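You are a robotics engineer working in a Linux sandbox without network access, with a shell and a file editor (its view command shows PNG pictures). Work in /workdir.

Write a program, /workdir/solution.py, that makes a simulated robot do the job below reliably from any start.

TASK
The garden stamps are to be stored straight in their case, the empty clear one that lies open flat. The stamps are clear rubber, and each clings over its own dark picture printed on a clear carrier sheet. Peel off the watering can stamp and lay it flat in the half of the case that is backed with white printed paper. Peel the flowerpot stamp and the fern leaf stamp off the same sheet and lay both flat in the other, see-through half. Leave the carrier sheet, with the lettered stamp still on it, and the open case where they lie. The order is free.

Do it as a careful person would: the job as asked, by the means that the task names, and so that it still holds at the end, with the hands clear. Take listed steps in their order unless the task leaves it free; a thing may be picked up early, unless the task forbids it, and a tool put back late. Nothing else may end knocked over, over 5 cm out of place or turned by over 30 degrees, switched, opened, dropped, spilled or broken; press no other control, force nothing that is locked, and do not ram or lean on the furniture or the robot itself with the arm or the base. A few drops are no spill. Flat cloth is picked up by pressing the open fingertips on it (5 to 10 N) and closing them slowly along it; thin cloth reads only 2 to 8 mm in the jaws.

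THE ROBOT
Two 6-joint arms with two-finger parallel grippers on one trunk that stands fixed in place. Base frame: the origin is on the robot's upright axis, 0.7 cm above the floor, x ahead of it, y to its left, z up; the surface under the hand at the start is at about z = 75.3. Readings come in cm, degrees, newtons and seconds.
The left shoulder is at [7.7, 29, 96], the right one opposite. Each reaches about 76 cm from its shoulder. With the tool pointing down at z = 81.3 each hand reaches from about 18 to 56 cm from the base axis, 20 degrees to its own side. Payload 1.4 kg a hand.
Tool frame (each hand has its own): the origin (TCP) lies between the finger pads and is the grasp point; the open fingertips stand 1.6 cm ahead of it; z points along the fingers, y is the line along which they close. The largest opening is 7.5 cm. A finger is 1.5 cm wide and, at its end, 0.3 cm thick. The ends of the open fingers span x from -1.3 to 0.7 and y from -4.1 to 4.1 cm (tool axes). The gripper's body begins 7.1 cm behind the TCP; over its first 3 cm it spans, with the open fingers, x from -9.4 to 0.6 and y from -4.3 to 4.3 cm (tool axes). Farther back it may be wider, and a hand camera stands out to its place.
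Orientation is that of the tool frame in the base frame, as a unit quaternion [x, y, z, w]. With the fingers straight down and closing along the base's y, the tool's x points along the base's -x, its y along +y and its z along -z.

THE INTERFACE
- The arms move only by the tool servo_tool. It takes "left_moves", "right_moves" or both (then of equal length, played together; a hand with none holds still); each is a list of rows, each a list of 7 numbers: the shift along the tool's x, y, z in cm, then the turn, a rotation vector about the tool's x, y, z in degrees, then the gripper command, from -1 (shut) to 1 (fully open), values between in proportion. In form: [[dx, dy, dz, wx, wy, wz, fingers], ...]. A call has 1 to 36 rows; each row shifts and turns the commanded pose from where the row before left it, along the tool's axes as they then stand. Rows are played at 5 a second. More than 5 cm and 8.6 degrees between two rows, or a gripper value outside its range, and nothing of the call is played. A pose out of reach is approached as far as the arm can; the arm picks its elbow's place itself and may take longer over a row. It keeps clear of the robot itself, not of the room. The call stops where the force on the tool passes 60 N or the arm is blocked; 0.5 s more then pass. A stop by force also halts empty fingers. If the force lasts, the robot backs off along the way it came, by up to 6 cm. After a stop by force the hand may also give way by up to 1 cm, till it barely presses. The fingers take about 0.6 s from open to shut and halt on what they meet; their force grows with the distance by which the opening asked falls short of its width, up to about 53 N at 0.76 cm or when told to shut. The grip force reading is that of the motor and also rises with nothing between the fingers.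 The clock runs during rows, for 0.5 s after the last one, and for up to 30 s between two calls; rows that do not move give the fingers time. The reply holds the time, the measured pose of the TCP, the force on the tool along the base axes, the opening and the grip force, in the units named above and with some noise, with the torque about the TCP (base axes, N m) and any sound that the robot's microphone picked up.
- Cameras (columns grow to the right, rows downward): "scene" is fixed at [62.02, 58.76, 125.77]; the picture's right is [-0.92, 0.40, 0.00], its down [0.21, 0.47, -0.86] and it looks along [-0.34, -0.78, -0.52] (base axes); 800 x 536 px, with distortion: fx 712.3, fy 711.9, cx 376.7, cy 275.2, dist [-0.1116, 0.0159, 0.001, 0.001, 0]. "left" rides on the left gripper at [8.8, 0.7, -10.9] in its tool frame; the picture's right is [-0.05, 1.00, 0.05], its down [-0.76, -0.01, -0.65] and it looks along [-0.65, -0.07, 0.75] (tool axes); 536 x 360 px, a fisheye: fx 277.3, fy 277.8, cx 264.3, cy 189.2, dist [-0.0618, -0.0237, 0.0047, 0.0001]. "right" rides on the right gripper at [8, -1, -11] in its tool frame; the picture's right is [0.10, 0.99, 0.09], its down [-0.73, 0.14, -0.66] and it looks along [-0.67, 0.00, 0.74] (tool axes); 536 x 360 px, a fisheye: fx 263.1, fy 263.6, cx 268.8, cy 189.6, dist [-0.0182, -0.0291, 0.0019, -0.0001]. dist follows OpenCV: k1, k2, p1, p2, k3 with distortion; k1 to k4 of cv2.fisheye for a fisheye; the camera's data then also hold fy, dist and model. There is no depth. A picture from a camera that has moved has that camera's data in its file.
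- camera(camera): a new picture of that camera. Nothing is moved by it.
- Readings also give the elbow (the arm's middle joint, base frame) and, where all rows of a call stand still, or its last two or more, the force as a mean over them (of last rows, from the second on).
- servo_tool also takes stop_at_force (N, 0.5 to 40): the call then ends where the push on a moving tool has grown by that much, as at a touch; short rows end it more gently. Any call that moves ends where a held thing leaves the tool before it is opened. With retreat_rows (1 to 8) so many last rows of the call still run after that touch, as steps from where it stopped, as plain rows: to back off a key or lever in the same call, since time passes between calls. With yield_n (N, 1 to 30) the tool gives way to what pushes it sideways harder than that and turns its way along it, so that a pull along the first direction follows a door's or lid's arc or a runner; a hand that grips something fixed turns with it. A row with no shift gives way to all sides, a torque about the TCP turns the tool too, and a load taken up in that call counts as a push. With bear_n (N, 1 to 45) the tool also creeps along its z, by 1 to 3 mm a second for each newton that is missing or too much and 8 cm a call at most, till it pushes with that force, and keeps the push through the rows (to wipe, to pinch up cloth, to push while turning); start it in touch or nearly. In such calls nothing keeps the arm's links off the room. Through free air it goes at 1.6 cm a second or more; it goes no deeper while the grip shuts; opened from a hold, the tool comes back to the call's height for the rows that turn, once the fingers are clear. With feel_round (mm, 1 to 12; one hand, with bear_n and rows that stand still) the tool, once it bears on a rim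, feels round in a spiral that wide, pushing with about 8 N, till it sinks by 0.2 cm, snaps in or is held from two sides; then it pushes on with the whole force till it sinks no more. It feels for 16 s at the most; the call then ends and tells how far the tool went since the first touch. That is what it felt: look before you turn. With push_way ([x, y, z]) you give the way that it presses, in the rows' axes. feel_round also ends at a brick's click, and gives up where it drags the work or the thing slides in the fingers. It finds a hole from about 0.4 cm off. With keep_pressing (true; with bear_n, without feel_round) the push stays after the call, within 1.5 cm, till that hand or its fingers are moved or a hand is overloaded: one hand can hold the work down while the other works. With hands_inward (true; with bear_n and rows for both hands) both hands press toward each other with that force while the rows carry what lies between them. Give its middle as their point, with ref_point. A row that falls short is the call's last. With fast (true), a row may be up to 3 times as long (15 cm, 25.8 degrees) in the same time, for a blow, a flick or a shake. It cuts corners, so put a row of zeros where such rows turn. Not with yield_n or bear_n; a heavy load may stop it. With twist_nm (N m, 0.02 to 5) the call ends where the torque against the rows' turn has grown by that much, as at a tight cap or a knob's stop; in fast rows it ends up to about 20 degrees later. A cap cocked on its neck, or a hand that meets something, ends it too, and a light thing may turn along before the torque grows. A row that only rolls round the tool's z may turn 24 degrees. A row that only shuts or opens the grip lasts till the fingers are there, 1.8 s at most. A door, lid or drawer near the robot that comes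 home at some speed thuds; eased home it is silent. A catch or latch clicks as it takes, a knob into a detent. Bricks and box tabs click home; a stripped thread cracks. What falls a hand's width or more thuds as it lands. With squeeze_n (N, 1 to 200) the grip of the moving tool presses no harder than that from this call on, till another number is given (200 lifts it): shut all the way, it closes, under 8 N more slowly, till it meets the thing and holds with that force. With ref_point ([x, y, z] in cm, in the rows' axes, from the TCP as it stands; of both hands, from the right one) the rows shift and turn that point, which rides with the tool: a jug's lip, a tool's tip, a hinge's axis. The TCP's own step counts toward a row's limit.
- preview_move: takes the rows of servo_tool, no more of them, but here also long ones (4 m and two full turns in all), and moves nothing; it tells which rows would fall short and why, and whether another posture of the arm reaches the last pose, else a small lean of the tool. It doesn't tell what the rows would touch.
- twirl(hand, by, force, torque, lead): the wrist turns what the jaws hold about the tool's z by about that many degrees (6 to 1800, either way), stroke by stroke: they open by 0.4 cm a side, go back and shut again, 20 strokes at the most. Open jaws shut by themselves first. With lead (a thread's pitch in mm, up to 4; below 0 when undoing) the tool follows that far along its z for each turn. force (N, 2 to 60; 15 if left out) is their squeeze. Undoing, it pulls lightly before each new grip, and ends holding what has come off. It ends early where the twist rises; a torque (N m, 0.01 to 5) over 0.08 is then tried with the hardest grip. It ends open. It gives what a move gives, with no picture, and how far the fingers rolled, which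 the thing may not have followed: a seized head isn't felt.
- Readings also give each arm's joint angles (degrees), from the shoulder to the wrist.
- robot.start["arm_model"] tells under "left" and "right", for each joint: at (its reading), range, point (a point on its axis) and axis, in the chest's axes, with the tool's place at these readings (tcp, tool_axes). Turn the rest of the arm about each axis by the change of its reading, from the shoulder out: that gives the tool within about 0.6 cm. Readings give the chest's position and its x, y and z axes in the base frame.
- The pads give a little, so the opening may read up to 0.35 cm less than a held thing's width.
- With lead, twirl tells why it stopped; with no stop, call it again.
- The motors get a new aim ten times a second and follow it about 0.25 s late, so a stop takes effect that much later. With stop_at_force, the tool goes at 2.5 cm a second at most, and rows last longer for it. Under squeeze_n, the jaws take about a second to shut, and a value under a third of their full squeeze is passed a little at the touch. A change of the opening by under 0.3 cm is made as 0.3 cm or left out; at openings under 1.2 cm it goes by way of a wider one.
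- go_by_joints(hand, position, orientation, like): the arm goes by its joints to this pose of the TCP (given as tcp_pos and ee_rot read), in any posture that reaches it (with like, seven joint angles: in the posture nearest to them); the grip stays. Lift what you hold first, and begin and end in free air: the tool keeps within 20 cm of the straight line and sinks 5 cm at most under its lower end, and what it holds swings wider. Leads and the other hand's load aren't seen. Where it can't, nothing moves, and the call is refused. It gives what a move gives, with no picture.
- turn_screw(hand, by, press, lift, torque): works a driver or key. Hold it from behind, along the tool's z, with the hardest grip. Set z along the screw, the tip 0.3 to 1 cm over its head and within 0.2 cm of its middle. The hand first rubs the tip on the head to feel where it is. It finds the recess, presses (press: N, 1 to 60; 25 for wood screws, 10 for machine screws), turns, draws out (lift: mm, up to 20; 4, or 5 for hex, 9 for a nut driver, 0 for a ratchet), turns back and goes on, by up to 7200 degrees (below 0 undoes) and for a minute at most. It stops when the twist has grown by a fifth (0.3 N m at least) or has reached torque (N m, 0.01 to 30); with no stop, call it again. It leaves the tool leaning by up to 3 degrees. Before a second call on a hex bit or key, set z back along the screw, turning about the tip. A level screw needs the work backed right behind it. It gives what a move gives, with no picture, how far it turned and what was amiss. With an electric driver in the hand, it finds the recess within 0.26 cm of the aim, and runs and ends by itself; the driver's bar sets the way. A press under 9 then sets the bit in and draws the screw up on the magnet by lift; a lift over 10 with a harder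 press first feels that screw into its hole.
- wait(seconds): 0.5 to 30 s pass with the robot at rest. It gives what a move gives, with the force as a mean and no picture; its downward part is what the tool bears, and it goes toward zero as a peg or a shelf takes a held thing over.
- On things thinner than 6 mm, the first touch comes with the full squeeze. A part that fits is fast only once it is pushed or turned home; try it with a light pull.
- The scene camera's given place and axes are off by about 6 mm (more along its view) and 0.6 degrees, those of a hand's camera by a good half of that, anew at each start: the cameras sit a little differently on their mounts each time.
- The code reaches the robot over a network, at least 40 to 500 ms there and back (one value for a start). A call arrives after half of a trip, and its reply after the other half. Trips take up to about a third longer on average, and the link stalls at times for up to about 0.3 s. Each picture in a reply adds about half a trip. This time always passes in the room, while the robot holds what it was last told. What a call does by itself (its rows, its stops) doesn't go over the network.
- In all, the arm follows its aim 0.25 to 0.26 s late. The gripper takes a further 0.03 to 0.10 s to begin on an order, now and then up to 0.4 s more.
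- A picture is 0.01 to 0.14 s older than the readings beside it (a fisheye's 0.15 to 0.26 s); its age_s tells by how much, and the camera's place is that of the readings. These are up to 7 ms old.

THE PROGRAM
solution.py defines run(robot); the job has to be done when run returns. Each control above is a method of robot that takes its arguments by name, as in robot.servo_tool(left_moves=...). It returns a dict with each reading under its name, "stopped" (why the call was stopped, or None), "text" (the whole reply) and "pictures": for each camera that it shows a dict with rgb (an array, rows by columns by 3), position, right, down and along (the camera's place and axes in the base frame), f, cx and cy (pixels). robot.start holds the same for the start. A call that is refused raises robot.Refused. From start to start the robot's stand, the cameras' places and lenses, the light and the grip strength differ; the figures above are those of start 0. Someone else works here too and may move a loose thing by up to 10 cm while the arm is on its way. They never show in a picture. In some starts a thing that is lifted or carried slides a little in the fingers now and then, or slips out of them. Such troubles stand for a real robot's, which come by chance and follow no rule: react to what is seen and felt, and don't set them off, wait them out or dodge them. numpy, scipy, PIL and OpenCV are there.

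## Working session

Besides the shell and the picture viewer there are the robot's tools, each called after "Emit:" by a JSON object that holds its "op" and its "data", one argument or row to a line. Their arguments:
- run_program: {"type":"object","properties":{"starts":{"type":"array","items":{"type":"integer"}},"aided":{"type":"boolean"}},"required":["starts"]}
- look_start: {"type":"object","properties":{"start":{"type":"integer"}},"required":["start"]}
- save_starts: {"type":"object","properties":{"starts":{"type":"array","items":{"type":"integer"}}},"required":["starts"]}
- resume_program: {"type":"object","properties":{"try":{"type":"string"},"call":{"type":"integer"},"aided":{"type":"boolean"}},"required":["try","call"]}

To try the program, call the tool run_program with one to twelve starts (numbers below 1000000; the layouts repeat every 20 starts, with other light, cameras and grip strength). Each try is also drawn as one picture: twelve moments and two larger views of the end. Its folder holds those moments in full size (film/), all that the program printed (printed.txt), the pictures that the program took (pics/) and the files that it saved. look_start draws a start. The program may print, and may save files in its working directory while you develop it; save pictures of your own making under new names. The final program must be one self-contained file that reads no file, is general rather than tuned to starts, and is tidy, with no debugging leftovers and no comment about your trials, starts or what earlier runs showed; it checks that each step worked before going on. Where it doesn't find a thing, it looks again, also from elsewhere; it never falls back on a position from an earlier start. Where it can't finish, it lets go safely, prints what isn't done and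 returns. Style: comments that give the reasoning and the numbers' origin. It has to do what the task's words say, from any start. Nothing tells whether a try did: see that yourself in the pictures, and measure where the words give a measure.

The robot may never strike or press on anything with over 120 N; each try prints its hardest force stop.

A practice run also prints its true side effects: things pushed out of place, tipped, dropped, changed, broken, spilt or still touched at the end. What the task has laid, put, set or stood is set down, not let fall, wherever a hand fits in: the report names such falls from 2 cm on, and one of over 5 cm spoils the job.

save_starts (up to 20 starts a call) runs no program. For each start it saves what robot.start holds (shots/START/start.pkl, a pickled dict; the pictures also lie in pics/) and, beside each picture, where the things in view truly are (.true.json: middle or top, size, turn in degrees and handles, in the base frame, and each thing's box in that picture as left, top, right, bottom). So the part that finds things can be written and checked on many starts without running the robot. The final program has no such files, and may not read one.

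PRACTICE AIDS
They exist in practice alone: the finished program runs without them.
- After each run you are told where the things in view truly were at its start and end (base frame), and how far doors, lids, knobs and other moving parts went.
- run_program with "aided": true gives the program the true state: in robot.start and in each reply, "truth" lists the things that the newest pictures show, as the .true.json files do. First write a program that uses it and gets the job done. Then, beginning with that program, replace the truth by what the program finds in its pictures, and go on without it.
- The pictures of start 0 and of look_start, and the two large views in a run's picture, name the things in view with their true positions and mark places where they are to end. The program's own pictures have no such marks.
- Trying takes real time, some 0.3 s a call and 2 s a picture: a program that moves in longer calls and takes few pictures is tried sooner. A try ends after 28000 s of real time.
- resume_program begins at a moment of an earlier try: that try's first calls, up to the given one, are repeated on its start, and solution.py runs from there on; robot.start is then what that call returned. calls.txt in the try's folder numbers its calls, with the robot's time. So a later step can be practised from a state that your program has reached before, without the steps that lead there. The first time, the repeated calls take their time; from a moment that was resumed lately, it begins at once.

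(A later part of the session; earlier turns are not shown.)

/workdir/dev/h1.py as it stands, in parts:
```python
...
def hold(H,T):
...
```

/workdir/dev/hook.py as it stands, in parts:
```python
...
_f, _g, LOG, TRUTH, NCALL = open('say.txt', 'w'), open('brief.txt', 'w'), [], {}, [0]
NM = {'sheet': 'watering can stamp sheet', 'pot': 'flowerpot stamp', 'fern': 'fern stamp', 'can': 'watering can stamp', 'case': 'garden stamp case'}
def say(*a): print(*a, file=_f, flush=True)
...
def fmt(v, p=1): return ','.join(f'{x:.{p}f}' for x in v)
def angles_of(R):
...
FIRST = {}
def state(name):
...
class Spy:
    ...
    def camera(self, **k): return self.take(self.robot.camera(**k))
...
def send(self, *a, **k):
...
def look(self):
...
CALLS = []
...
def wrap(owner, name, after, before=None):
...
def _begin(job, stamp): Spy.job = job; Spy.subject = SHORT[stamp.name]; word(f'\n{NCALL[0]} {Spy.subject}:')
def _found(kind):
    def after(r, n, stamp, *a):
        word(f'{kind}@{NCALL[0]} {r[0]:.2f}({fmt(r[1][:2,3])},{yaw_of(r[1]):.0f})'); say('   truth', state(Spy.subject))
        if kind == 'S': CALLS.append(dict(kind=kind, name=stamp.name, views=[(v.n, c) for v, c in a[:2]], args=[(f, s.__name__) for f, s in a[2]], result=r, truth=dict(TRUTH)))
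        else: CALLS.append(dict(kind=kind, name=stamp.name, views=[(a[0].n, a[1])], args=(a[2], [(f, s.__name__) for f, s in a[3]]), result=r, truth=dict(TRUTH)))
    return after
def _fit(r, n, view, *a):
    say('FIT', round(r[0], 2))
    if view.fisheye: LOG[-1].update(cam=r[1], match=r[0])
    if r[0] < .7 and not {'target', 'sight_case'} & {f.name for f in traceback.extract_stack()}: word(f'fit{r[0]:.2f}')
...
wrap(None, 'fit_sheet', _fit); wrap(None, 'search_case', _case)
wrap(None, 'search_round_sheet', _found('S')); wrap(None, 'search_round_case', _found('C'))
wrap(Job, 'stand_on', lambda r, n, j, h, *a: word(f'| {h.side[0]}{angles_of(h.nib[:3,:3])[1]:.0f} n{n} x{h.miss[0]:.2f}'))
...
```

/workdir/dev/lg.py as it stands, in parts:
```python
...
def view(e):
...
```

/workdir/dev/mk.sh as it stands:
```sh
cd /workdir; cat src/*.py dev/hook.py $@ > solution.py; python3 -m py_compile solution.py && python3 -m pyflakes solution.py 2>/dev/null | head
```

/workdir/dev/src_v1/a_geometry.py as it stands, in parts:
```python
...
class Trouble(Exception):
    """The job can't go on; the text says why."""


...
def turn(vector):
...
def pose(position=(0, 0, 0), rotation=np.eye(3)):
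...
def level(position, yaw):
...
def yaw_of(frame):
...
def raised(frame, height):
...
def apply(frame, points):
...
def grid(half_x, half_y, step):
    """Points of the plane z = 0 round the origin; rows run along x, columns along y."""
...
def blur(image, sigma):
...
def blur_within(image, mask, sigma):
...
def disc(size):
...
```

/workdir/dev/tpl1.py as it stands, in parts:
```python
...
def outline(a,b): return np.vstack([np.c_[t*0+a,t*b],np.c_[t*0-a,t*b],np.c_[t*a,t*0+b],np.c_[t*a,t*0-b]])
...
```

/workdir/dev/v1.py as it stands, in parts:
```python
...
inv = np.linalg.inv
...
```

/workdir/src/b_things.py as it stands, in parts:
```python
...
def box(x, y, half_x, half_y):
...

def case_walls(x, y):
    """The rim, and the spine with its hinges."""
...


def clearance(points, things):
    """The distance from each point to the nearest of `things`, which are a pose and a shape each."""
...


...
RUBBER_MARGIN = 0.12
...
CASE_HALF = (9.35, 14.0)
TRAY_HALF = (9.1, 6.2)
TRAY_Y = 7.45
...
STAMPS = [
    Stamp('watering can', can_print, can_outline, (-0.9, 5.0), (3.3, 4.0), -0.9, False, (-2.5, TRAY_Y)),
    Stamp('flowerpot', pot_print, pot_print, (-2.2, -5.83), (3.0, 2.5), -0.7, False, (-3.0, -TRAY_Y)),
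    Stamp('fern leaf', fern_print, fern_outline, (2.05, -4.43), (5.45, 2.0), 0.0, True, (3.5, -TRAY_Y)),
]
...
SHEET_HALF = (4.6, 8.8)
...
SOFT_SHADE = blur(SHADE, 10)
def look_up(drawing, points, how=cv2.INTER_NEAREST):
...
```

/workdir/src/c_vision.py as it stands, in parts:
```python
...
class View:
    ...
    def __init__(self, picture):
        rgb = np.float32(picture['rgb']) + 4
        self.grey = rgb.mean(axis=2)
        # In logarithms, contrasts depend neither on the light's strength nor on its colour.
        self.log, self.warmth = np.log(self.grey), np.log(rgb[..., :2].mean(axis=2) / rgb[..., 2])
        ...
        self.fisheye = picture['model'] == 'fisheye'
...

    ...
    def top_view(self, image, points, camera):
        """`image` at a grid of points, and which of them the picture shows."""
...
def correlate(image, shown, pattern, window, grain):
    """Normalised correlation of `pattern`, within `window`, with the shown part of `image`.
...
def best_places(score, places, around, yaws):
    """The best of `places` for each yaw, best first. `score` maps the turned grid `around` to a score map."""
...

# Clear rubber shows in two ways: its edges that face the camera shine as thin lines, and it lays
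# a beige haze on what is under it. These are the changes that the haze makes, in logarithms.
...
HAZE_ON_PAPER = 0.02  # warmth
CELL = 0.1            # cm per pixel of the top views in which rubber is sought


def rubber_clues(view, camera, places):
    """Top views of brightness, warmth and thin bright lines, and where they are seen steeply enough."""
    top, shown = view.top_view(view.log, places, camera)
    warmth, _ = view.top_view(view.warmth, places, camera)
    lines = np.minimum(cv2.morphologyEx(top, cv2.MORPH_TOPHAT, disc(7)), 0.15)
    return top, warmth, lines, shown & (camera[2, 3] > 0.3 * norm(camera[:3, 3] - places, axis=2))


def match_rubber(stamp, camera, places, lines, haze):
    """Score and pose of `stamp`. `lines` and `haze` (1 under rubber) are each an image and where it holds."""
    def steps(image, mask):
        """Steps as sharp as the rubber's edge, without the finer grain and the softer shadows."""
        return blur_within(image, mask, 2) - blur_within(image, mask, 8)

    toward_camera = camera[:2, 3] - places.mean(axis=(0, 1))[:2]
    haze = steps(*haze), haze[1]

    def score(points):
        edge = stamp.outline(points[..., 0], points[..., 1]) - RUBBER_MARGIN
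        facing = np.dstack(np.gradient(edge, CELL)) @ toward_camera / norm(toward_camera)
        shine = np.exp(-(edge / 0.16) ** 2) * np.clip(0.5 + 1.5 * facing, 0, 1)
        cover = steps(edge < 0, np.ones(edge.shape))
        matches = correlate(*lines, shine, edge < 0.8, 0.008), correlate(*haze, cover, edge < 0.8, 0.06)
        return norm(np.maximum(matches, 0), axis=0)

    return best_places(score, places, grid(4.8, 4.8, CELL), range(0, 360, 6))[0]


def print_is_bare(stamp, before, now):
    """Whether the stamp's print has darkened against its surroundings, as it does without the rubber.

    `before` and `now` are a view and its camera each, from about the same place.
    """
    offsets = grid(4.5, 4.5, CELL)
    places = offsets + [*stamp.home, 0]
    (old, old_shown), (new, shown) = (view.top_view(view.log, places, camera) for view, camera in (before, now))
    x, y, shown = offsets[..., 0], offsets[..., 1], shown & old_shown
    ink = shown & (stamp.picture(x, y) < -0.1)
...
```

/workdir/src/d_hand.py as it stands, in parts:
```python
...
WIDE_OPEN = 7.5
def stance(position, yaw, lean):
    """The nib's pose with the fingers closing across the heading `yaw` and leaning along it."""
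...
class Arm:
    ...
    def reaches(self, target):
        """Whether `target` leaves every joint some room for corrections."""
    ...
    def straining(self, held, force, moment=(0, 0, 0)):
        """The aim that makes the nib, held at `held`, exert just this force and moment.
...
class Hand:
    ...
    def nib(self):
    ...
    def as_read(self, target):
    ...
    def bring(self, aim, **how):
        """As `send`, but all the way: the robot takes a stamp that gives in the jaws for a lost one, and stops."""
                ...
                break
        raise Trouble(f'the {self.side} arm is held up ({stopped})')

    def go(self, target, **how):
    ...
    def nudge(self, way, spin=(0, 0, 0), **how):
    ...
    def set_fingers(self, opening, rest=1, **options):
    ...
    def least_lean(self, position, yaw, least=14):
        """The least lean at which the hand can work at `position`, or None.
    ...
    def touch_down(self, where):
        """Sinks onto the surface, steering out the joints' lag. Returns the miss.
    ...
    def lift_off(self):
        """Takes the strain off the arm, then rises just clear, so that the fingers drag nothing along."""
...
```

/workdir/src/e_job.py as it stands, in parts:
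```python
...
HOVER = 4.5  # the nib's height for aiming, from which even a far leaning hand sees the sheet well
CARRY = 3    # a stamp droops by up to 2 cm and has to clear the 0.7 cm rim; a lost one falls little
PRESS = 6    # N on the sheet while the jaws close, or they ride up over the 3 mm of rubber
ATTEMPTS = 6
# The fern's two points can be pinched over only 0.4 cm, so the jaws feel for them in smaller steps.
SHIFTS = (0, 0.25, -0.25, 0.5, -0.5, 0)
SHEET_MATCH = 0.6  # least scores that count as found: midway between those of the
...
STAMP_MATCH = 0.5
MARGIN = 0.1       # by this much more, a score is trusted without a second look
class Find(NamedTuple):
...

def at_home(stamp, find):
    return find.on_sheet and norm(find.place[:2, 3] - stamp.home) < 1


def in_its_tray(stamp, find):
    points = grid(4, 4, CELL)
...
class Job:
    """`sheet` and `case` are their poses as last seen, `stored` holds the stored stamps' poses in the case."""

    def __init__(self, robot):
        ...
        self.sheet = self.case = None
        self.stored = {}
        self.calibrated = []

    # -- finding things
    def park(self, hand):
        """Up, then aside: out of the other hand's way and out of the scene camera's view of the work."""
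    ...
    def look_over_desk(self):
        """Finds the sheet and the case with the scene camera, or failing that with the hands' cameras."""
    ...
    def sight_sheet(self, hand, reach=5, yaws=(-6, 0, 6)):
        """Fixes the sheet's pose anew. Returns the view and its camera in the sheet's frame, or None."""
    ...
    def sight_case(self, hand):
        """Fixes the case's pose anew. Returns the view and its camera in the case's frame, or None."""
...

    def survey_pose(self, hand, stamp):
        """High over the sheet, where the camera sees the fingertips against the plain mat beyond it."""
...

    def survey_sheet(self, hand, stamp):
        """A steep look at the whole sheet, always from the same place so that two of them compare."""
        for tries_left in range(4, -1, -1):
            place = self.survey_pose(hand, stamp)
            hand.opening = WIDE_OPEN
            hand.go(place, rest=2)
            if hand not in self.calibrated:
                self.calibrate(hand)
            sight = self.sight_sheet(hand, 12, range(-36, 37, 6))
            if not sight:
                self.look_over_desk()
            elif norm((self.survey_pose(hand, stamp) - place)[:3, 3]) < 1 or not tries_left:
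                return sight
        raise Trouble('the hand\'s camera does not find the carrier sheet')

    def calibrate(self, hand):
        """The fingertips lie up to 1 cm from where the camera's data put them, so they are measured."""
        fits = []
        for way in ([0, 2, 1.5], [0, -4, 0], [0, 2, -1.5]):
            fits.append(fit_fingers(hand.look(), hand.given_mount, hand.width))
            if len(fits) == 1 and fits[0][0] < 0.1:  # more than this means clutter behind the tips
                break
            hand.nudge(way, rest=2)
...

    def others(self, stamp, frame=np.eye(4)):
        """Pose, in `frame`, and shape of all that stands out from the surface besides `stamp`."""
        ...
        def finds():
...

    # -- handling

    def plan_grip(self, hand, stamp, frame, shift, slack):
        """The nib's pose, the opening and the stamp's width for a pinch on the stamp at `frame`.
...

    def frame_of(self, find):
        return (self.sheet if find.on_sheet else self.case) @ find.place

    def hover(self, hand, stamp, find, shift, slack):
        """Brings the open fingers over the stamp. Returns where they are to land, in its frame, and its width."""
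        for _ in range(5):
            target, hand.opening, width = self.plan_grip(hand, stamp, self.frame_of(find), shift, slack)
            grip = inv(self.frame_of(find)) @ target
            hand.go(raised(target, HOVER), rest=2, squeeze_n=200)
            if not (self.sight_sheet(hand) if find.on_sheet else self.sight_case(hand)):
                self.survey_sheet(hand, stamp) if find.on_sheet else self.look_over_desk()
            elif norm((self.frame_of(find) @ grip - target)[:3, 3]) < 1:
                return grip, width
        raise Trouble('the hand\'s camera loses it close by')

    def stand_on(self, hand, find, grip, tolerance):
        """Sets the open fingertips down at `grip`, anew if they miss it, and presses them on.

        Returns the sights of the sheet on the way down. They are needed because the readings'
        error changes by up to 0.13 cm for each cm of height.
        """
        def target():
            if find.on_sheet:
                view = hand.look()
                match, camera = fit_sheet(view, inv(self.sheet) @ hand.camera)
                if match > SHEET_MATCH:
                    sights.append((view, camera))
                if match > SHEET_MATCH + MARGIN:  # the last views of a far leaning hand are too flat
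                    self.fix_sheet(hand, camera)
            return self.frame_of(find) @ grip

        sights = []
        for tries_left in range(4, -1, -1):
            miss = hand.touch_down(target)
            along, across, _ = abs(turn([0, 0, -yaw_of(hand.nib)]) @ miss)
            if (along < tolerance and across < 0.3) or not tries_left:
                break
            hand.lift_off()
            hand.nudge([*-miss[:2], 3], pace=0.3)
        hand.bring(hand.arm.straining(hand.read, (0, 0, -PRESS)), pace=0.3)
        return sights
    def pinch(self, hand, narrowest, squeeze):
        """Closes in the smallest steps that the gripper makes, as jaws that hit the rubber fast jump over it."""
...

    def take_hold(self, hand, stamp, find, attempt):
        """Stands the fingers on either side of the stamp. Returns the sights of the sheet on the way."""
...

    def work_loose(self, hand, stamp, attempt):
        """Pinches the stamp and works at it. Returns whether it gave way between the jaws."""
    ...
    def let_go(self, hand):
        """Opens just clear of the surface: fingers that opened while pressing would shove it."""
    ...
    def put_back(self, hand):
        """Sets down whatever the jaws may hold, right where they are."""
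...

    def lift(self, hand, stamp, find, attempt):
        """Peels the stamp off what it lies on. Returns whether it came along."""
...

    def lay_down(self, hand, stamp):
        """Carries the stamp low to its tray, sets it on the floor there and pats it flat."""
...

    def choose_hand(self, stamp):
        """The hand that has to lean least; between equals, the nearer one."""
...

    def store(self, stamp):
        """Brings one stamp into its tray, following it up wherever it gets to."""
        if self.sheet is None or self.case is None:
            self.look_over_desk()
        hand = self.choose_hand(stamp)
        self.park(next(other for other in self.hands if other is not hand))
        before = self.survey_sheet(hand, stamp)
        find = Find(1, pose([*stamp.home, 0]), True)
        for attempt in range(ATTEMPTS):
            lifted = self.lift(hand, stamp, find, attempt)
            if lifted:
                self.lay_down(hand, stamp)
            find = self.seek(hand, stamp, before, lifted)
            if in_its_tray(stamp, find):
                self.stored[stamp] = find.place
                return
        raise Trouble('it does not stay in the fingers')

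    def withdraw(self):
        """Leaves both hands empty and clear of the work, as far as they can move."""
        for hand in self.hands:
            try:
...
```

```bash
cd /workdir && python3 - <<'E'
def sub(path, a, b):
    s=open(path).read(); assert s.count(a)==1,(path,a,s.count(a)); open(path,'w').write(s.replace(a,b))
def between(path, a, b, new):
    s=open(path).read(); i=s.index(a); j=s.index(b,i) if b else len(s); open(path,'w').write(s[:i]+new+s[j:])
B,V,H,J='src/b_things.py','src/c_vision.py','src/d_hand.py','src/e_job.py'
between(B,'def case_walls','def clearance','''def sheet_outline(x, y):
    return box(x, y, *SHEET_HALF)


def sheet_border(x, y):
    """The sheet's glinting edge, and the strips of tape along its two ends."""
    return np.maximum(sheet_outline(x, y), -box(x, y, SHEET_HALF[0], SHEET_HALF[1] - 0.7)) + 0.1


def case_walls(x, y):
    """The rim, and the spine with its hinges."""
    return np.minimum(abs(box(x, y, *CASE_HALF)), box(x, y, CASE_HALF[0], 1.4))


''')
sub(V,'''        self.grey = rgb.mean(axis=2)
''','''        self.grey, self.tint = rgb.mean(axis=2), rgb[..., 0] - rgb[..., 2]
''')
between(V,'# Clear rubber shows in two ways',None,'''CELL = 0.1  # cm per pixel of the top views in which rubber is sought


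def print_is_bare(stamp, before, now):
    """Whether the stamp's print has darkened against its surroundings: without the rubber it does, by 0.16 to 0.3.

    `before` and `now` are a view and its camera in the sheet's frame each, from about the same place.
    """
    offsets = grid(4.5, 4.5, CELL)
    places = offsets + [*stamp.home, 0]
    (old, old_shown), (new, shown) = (view.top_view(view.log, places, camera) for view, camera in (before, now))
    x, y, shown = offsets[..., 0], offsets[..., 1], shown & old_shown
    ink = shown & (stamp.picture(x, y) < -0.1)
    blank = shown & (abs(stamp.outline(x, y) - 0.8) < 0.4) & (look_up(SOFT_SHADE, places) > -0.05)
    return ink.any() and np.median((new - old)[blank]) - np.median((new - old)[ink]) > 0.08


def haze_on_mat(view, camera, places, sheet):
    """A top view that is about 1 under rubber and 0 elsewhere, and where it shows the sheet or its mat.

    All mixtures of ink and mat lie on one line of tint against brightness. Rubber lays a beige haze
    over both, which puts them off that line by 4 % of the mat's brightness.
    """
    on_sheet = clearance(places, [(sheet, sheet_outline)]) < 0
    # The blurred brightness is there because cameras render colour less sharply.
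    terms = np.dstack([view.grey, blur(view.grey, 2), np.ones_like(view.grey), view.tint])
    samples, shown = view.top_view(terms, apply(sheet, grid(4.2, 7.8, CELL)), camera)
    if shown.mean() < 0.05:
        return np.zeros(on_sheet.shape), np.uint8(on_sheet)
    samples = bare = samples[shown]
    brightness = np.median(samples[:, 0])
    for _ in range(4):
        weights = np.r_[-np.linalg.lstsq(bare[:, :3], bare[:, 3], rcond=None)[0], 1] / (0.04 * brightness)
        bare = samples[samples @ weights < 0.3]
    haze, top = (view.top_view(image, places, camera)[0] for image in (terms @ weights, view.log))
    like_mat = (abs(blur(top, 1) - np.log(brightness)) < 0.3) & (blur(haze, 2) < 2.5)
    return haze, cv2.morphologyEx(np.uint8(on_sheet | like_mat), cv2.MORPH_OPEN, disc(21))


def glints(top):
    """The thin bright lines of a top view, less those that run straight for 7 cm as wood grain does."""
    lines = blur(np.minimum(cv2.morphologyEx(top, cv2.MORPH_TOPHAT, disc(7)), 0.15), 1)
    long_lines = [cv2.morphologyEx(cv2.dilate(lines, disc(5)), cv2.MORPH_OPEN, np.ones(size))
                  for size in ((71, 1), (1, 71))]
    return np.maximum(lines - np.maximum(*long_lines), 0)


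def steps(image, mask):
    """Steps as sharp as the rubber's edge, without the finer grain and the softer shadows."""
    return blur_within(image, mask, 2) - blur_within(image, mask, 9)


def search_stamp(stamp, view, camera, centre, sheet, others):
    """Score and pose of `stamp` near `centre`; all poses are in the case's frame.

    Clear rubber shows differently on each ground: on the dark desk and in the clear tray by its
    edges that face the camera and shine, on the mat and on the white paper by its beige haze.
    """
    places = grid(9, 9, CELL) + [*centre, 0.15]
    (top, shown), (warmth, _) = (view.top_view(image, places, camera) for image in (view.log, view.warmth))
    shown &= camera[2, 3] > 0.3 * norm(camera[:3, 3] - places, axis=2)  # flatter views smear too much
    shown &= clearance(places, others + [(sheet, sheet_border)]) > 0.45
    haze, like_mat = haze_on_mat(view, camera, places, sheet)
    white_tray = box(places[..., 0], places[..., 1] - TRAY_Y, *TRAY_HALF)
    desk = shown & (white_tray > 0) & (cv2.dilate(like_mat, disc(7)) == 0)
    mat = shown & (white_tray > 0) & (cv2.erode(like_mat, disc(7)) > 0)
    paper = shown & (white_tray < -0.7)
    lines, haze, warmth = glints(top), steps(haze, mat), steps(warmth, paper)
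    toward_camera = (camera[:2, 3] - centre) / norm(camera[:2, 3] - centre)

    def score(points):
        edge = stamp.outline(points[..., 0], points[..., 1]) - RUBBER_MARGIN
        facing = np.dstack(np.gradient(edge, CELL)) @ toward_camera
        shine = np.exp(-(edge / 0.16) ** 2) * np.clip(0.5 + 1.5 * facing, 0, 1)
        window, whole = edge < 0.8, np.ones(edge.shape)
        matches = [correlate(lines, desk, shine, window, 0.008),
                   correlate(haze, mat, steps((edge < 0) + shine, whole), window, 0.07),
                   correlate(warmth, paper, steps(edge < 0, whole), window, 0.0012)]
        return norm(np.maximum(matches, 0), axis=0)  # the shares of the grounds add up in squares

    return best_places(score, places, grid(4.8, 4.8, CELL), range(0, 360, 5))[0]


''')
sub('src/a_geometry.py','''    """The job can't go on; the text says why."""
''','''    """A step can't go on; the text says why."""


class HeldUp(Trouble):
    """The robot has stopped a move."""
''')
sub(H,"raise Trouble(f'the {self.side} arm is held up","raise HeldUp(f'the {self.side} arm is held up")
sub(J,'''# The fern's two points can be pinched over only 0.4 cm, so the jaws feel for them in smaller steps.
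SHIFTS = (0, 0.25, -0.25, 0.5, -0.5, 0)''','''# The fern's two points can be pinched over only 0.4 cm, so the jaws feel for them in smaller steps.
SHIFTS = (0, -0.3, 0.3, 0)''')
between(J,'def at_home','def in_its_tray','''def home_of(stamp):
    return Find(1, pose([*stamp.home, 0]), True)


def at_home(stamp, find):
    """Whether the stamp is on its print, as nearly as the search tells; it may take the fern's stem for its tip."""
    return find.on_sheet and norm(find.place[:2, 3] - stamp.home) < 0.4 and abs(find.place[0, 1]) < 0.12


''')
between(J,'    def survey_pose','    def calibrate','''    def survey_sheet(self, hand, stamp):
        """Looks from high over the sheet, where the fingertips show against the plain mat beyond it."""
        for _ in range(4):
            behind_tips = apply(self.sheet, [0, stamp.home[1] / 2, 0]) + [10, 0, 0]
            for lean in range(20, 42, 2):
                target = stance(behind_tips, 0, lean)
                to_camera = target[:3, :3] @ hand.given_mount[:3, 3]
                target = pose(9 * to_camera / to_camera[2]) @ target
                if hand.arm.reaches(hand.as_read(target)):
                    break
            hand.opening = WIDE_OPEN
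            hand.go(target, rest=2)
            if hand not in self.calibrated:
                self.calibrate(hand)
            before = self.sheet
            if not self.sight_sheet(hand, 12, range(-36, 37, 6)):
                self.look_over_desk()
            elif norm((self.sheet - before)[:3, 3]) < 4:
                return
        raise Trouble('the hand\\'s camera does not find the carrier sheet')

''')
between(J,'    def others','    # -- handling','''    def frame_of(self, find):
        return (self.sheet if find.on_sheet else self.case) @ find.place

    def others(self, stamp, frame=np.eye(4)):
        """Pose, in `frame`, and shape of all that stands out from the surface besides `stamp`."""
        things = [(self.sheet, lettering), (self.case, case_walls)]
        things += [(self.frame_of(find), other.outline) for other, find in self.finds.items() if other is not stamp]
        return [(inv(frame) @ place, shape) for place, shape in things]

    def seek_at(self, hand, stamp, centre):
        """Looks down at `centre` (case's frame) for the stamp."""
        for _ in range(2):
            place = apply(self.case, [*centre, 6])
            hand.opening = WIDE_OPEN
            hand.go(stance(place, 0, hand.least_lean(place, 0, least=4) or 40), rest=2)
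            on_sheet = box(*centre, *CASE_HALF) > 0
            sight = self.sight_sheet(hand) if on_sheet else self.sight_case(hand)
            if sight:
                sheet = inv(self.case) @ self.sheet
                score, found = search_stamp(stamp, sight[0], inv(self.case) @ hand.camera, centre, sheet,
                                            self.others(stamp, self.case))
                on_sheet = on_sheet and box(*found[:2, 3], *CASE_HALF) > -1
                return Find(score, inv(sheet) @ found if on_sheet else found, on_sheet)
            self.look_over_desk()
        return self.finds[stamp]._replace(score=0)

    def seek(self, hand, stamp, laid):
        """Looks for the stamp where it should be, then along the way between its print and its tray.

        If it shows nowhere, the answer is the place where it was last seen, with a score of 0.
        """
        home, last = ((inv(self.case) @ self.frame_of(find))[:2, 3] for find in (home_of(stamp), self.finds[stamp]))
        spot = np.array(stamp.spot)
        centres = [spot, spot + (-1.5, 2)] if laid else [last - (1, 0)]
        best = self.finds[stamp]._replace(score=0)
        for centre in centres + [home + share * (spot - home) for share in (0.1, 0.3, 0.55, 0.8, 1.1)]:
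            find = self.seek_at(hand, stamp, centre)
            if find.score > max(best.score, STAMP_MATCH):
                best = find
            if best.score > STAMP_MATCH + MARGIN:
                break
        return best

''')
sub(J,'''    def frame_of(self, find):
        return (self.sheet if find.on_sheet else self.case) @ find.place

    def hover''','''    def hover''')
sub(J,'''`sheet` and `case` are their poses as last seen, `stored` holds the stored stamps' poses in the case."""''','''`sheet` and `case` are their poses as last seen; `finds` holds where each stamp was last seen."""''')
sub(J,"        self.stored = {}\n","        self.finds = {stamp: home_of(stamp) for stamp in STAMPS}\n")
between(J,'    def plan_grip','    def stand_on','''    def plan_grips(self, hand, stamp, shift=0, slack=1):
        """The ways in which this hand can pinch the stamp where it lies.

        Each fingertip lands up to `slack` from the stamp, but no nearer to another thing than to it.
        """
        frame, gaps = self.frame_of(self.finds[stamp]), np.arange(0.15, slack + 0.01, 0.05)
        for quarter in range(4):
            yaw, width = (yaw_of(frame) + 90 * quarter + 180) % 360 - 180, stamp.widths[quarter % 2]
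            jaws = level(frame[:3, 3], yaw) @ pose([stamp.grip + shift, 0, 0])
            lean = hand.least_lean(jaws[:3, 3], yaw) if abs(yaw) < 120 else None
            if lean is None:
                continue
            rooms = [np.minimum(gaps, clearance(apply(jaws, np.outer(width / 2 + gaps + 0.3, (0, side, 0))),
                                                self.others(stamp))) for side in (1, -1)]
            left, right = gaps[np.argmax(rooms, axis=1)]
            cramped = max(0.3 - np.max(rooms, axis=1).min(), 0)
            # The leaning fingertip meets the rubber with a V whose middle lies ahead of the nib.
            ahead = 0.08 / np.tan(np.radians(2 * lean)) if stamp.slim else 0
            target = stance(apply(jaws, [-ahead, (left - right) / 2, 0]), yaw, lean)
            yield Grip(lean + abs(yaw) / 4 + 100 * cramped, inv(frame) @ target, width + left + right, width)

    def choose_hand(self, stamp):
        """Readies the hand with the best grip; between equals, the one that is there already."""
        costs = {hand: min((grip.cost for grip in self.plan_grips(hand, stamp)), default=np.inf) for hand in self.hands}
        hand, other = sorted(self.hands, key=lambda hand: costs[hand] + norm((hand.read - self.sheet)[:3, 3]) / 50)
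        if hand is not self.working:
            self.park(other)
            self.survey_sheet(hand, stamp)
            self.working = hand
        return hand

    def hover(self, hand, stamp, shift, slack):
        """Brings the open fingers over the stamp. Returns the grip that they are set for."""
        find = self.finds[stamp]
        for _ in range(5):
            grip = min(self.plan_grips(hand, stamp, shift, slack), key=lambda grip: grip.cost, default=None)
            if grip is None:
                raise Trouble('it lies out of reach')
            target, hand.opening = self.frame_of(find) @ grip.nib, grip.opening
            hand.go(raised(target, HOVER), rest=2, squeeze_n=200)
            if not (self.sight_sheet(hand) if find.on_sheet else self.sight_case(hand)):
                self.look_over_desk()
                self.survey_sheet(hand, stamp)
            elif norm((self.frame_of(find) @ grip.nib - target)[:3, 3]) < 1:
                return grip
        raise Trouble('the hand\\'s camera loses it close by')

''')
sub(J,'''def home_of(stamp):''','''class Grip(NamedTuple):
    cost: float      # of much lean, of a turned wrist and of too little room for a finger
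    nib: np.ndarray  # where the nib lands, in the stamp's frame
    opening: float
    width: float     # of the stamp between the jaws


def home_of(stamp):''')
sub(J,"        self.calibrated = []\n","        self.calibrated, self.working = [], None\n")
sub(J,"return self.frame_of(find) @ grip\n","return self.frame_of(find) @ grip.nib\n")
sub(J,"Sets the open fingertips down at `grip`, anew","Sets the open fingertips down for `grip`, anew")
between(J,'    def take_hold','    def work_loose','''    def take_hold(self, hand, stamp, attempt):
        """Stands the fingers on either side of the stamp. Returns the sights of the sheet on the way."""
        find = self.finds[stamp]
        for count, shift in enumerate(SHIFTS, 1):
            # After a failed pinch the stamp's place is less certain, so the jaws open wider.
            grip = self.hover(hand, stamp, shift, 1.0 if attempt else 0.6)
            sights = self.stand_on(hand, find, grip, 0.15 if stamp.slim else 0.25)
            hand.load = grip.width
            if not (stamp.slim and self.clings(find)) or count == len(SHIFTS):
                break
            self.pinch(hand, grip.width - 0.7, 12)
            if hand.width > grip.width - 0.15:  # any less, and the jaws have met its shoulders
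                break
            self.let_go(hand)
        return sights

''')
sub(J,"self.clings(find)","clings(find)")
sub(J,'''def in_its_tray''','''def clings(find):
    """Rubber clings anew wherever it comes to lie on the sheet."""
    return find.on_sheet and sheet_outline(*find.place[:2, 3]) < 0


def in_its_tray''')
between(J,'    def lift(self','    def lay_down','''    def lift(self, hand, stamp, attempt):
        """Peels the stamp off what it lies on. Returns False if it is known to have stayed behind."""
        find, sights = self.finds[stamp], self.take_hold(hand, stamp, attempt)
        foot = hand.nib
        if self.work_loose(hand, stamp, attempt) or not clings(find):
            hand.lift_off()
            hand.go(raised(foot, CARRY), pace=0.6, rest=2)
            now = self.sight_sheet(hand) if sights and at_home(stamp, find) else None
            if not now or print_is_bare(stamp, min(sights, key=lambda sight: norm((sight[1] - now[1])[:3, 3])), now):
                return True
        self.put_back(hand)
        return False

''')
s=open(J).read(); i=s.rindex('    def choose_hand'); j=s.index('    def withdraw')
open(J,'w').write(s[:i]+'''    def store(self, stamp):
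        """Brings one stamp into its tray, following it up wherever it gets to."""
        if self.sheet is None or self.case is None:
            self.look_over_desk()
        for attempt in range(ATTEMPTS):
            hand, lifted = self.choose_hand(stamp), False
            try:
                lifted = self.lift(hand, stamp, attempt)
                if lifted:
                    self.lay_down(hand, stamp)
            except HeldUp:
                self.withdraw()
            find = self.seek(hand, stamp, lifted)
            if not find.score and not self.finds[stamp].score:
                raise Trouble('it is nowhere to be seen')
            self.finds[stamp] = find._replace(place=home_of(stamp).place) if at_home(stamp, find) else find
            if in_its_tray(stamp, find):
                return
        raise Trouble('it does not stay in the fingers')

'''+s[j:])
K='dev/hook.py'
between(K,'def _found','def _fit','''def _found(r, n, stamp, view, cam, centre, sheet, others):
    p = inv(sheet) @ r[1]; on = r[1][0, 3] > 9; q = p if on else r[1]
    word(f"{'S' if on else 'C'}@{NCALL[0]} {r[0]:.2f}({fmt(q[:2,3])},{yaw_of(q):.0f})" if r[0] > .48 else '.'); say('   truth', state(Spy.subject))
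    CALLS.append(dict(kind='C', name=stamp.name, views=[(view.n, cam)], args=(centre, [(f, s.__name__) for f, s in others]), result=r, truth=dict(TRUTH)))
''')
sub(K,"wrap(None, 'search_round_sheet', _found('S')); wrap(None, 'search_round_case', _found('C'))","wrap(None, 'search_stamp', _found)\nwrap(Job, 'seek', lambda r, n, j, h, st, *a: in_its_tray(st, r) or word('TRUE', *state(Spy.subject).split()[:3]))")
E
sh dev/mk.sh
cat > dev/x7.py <<'E'
# repeated fern peels with variants; the fern is put back each time (it clings anew)
def zr(name='fern'):
    return np.array(TRUTH[NM[name]]['foot_top_z']) - FIRST[NM['sheet']]['centre'][2]
def rel(name='fern'):
    t, sh = TRUTH[NM[name]], TRUTH[NM['sheet']]
    c = turn([0, 0, -sh['yaw']]) @ (np.array(t['centre']) - sh['centre'])
    return level([c[0], c[1], 0], t['yaw'] - sh['yaw'])
def variant(S=12, P=6, side=1, first=None, repress=True, step=15, jump=False):
    def work(job, hand):
        foot = hand.read; heading = turn([0, 0, yaw_of(foot)]); narrowest = 0.63 * hand.load
        if first: hand.set_fingers(first, squeeze_n=S)
        k = 0
        for k, M in enumerate(range(30, 151, step)):
            if hand.width < 5.15: break
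            hand.send(hand.arm.straining(foot, (0, 0, -P), heading @ [side * M, 0, 0]), pace=0.4, swing=1.5, squeeze_n=S)
        mark = f's{k}:{zr()[1]:.1f}'
        if repress: hand.bring(hand.arm.straining(foot, (0, 0, -PRESS)), pace=0.4, swing=1.5)
        if jump: hand.set_fingers(narrowest, squeeze_n=S)
        else: job.pinch(hand, narrowest, S)
        return mark + f':{zr()[1]:.1f}'
    return work
VARIANTS = dict(A=variant(), B=variant(first=3.4, repress=False), C=variant(repress=False), D=variant(side=-1))
ROUNDS = 2
def _run(robot):
    global word
    job = Job(robot); st = STAMPS[2]; _begin(job, st); out = word
    word = lambda *a: say('##', *a)
    job.look_over_desk()
    names = list(VARIANTS) * ROUNDS; k = int(abs(FIRST[NM['sheet']]['centre'][1]) * 10) % len(names)
    for name in names[k:] + names[:k]:
        job.finds[st] = Find(1, rel(), True); h = job.choose_hand(st)
        job.take_hold(h, st, 0); foot = h.nib; w = h.width
        mark = VARIANTS[name](job, h) if w > 5.3 else job.pinch(h, 3.4, 12)
        h.lift_off(); h.go(raised(foot, CARRY), pace=0.6, rest=2); job.sight_sheet(h); ok = zr()[0] > .6
        out(f"{name}{'+' if ok else '-'}[{angles_of(foot[:3,:3])[1]:.0f} {mark}]" if w > 5.3 else f'({w}{"+" if ok else "-"})')
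        if ok:
            for _ in range(1):
                d = inv(rel() @ pose([0, 0, 0])); hold = inv(job.sheet) @ h.nib; hold[2, 3] = 0
                t = job.sheet @ pose([*st.home, 0]) @ d @ hold
            h.go(raised(t, 2)); h.touch_down(lambda: t); job.let_go(h)
            h.set_fingers(0.6, rest=3); h.touch_down(lambda: raised(t, .3)); h.lift_off(); h.nudge([0, 0, 4]); h.look()
        else:
            h.set_fingers(7, squeeze_n=200); h.load = None; out(*state('fern').split()[:2])
E
sh dev/mk.sh dev/x7.py
```

```text
(no output)
```

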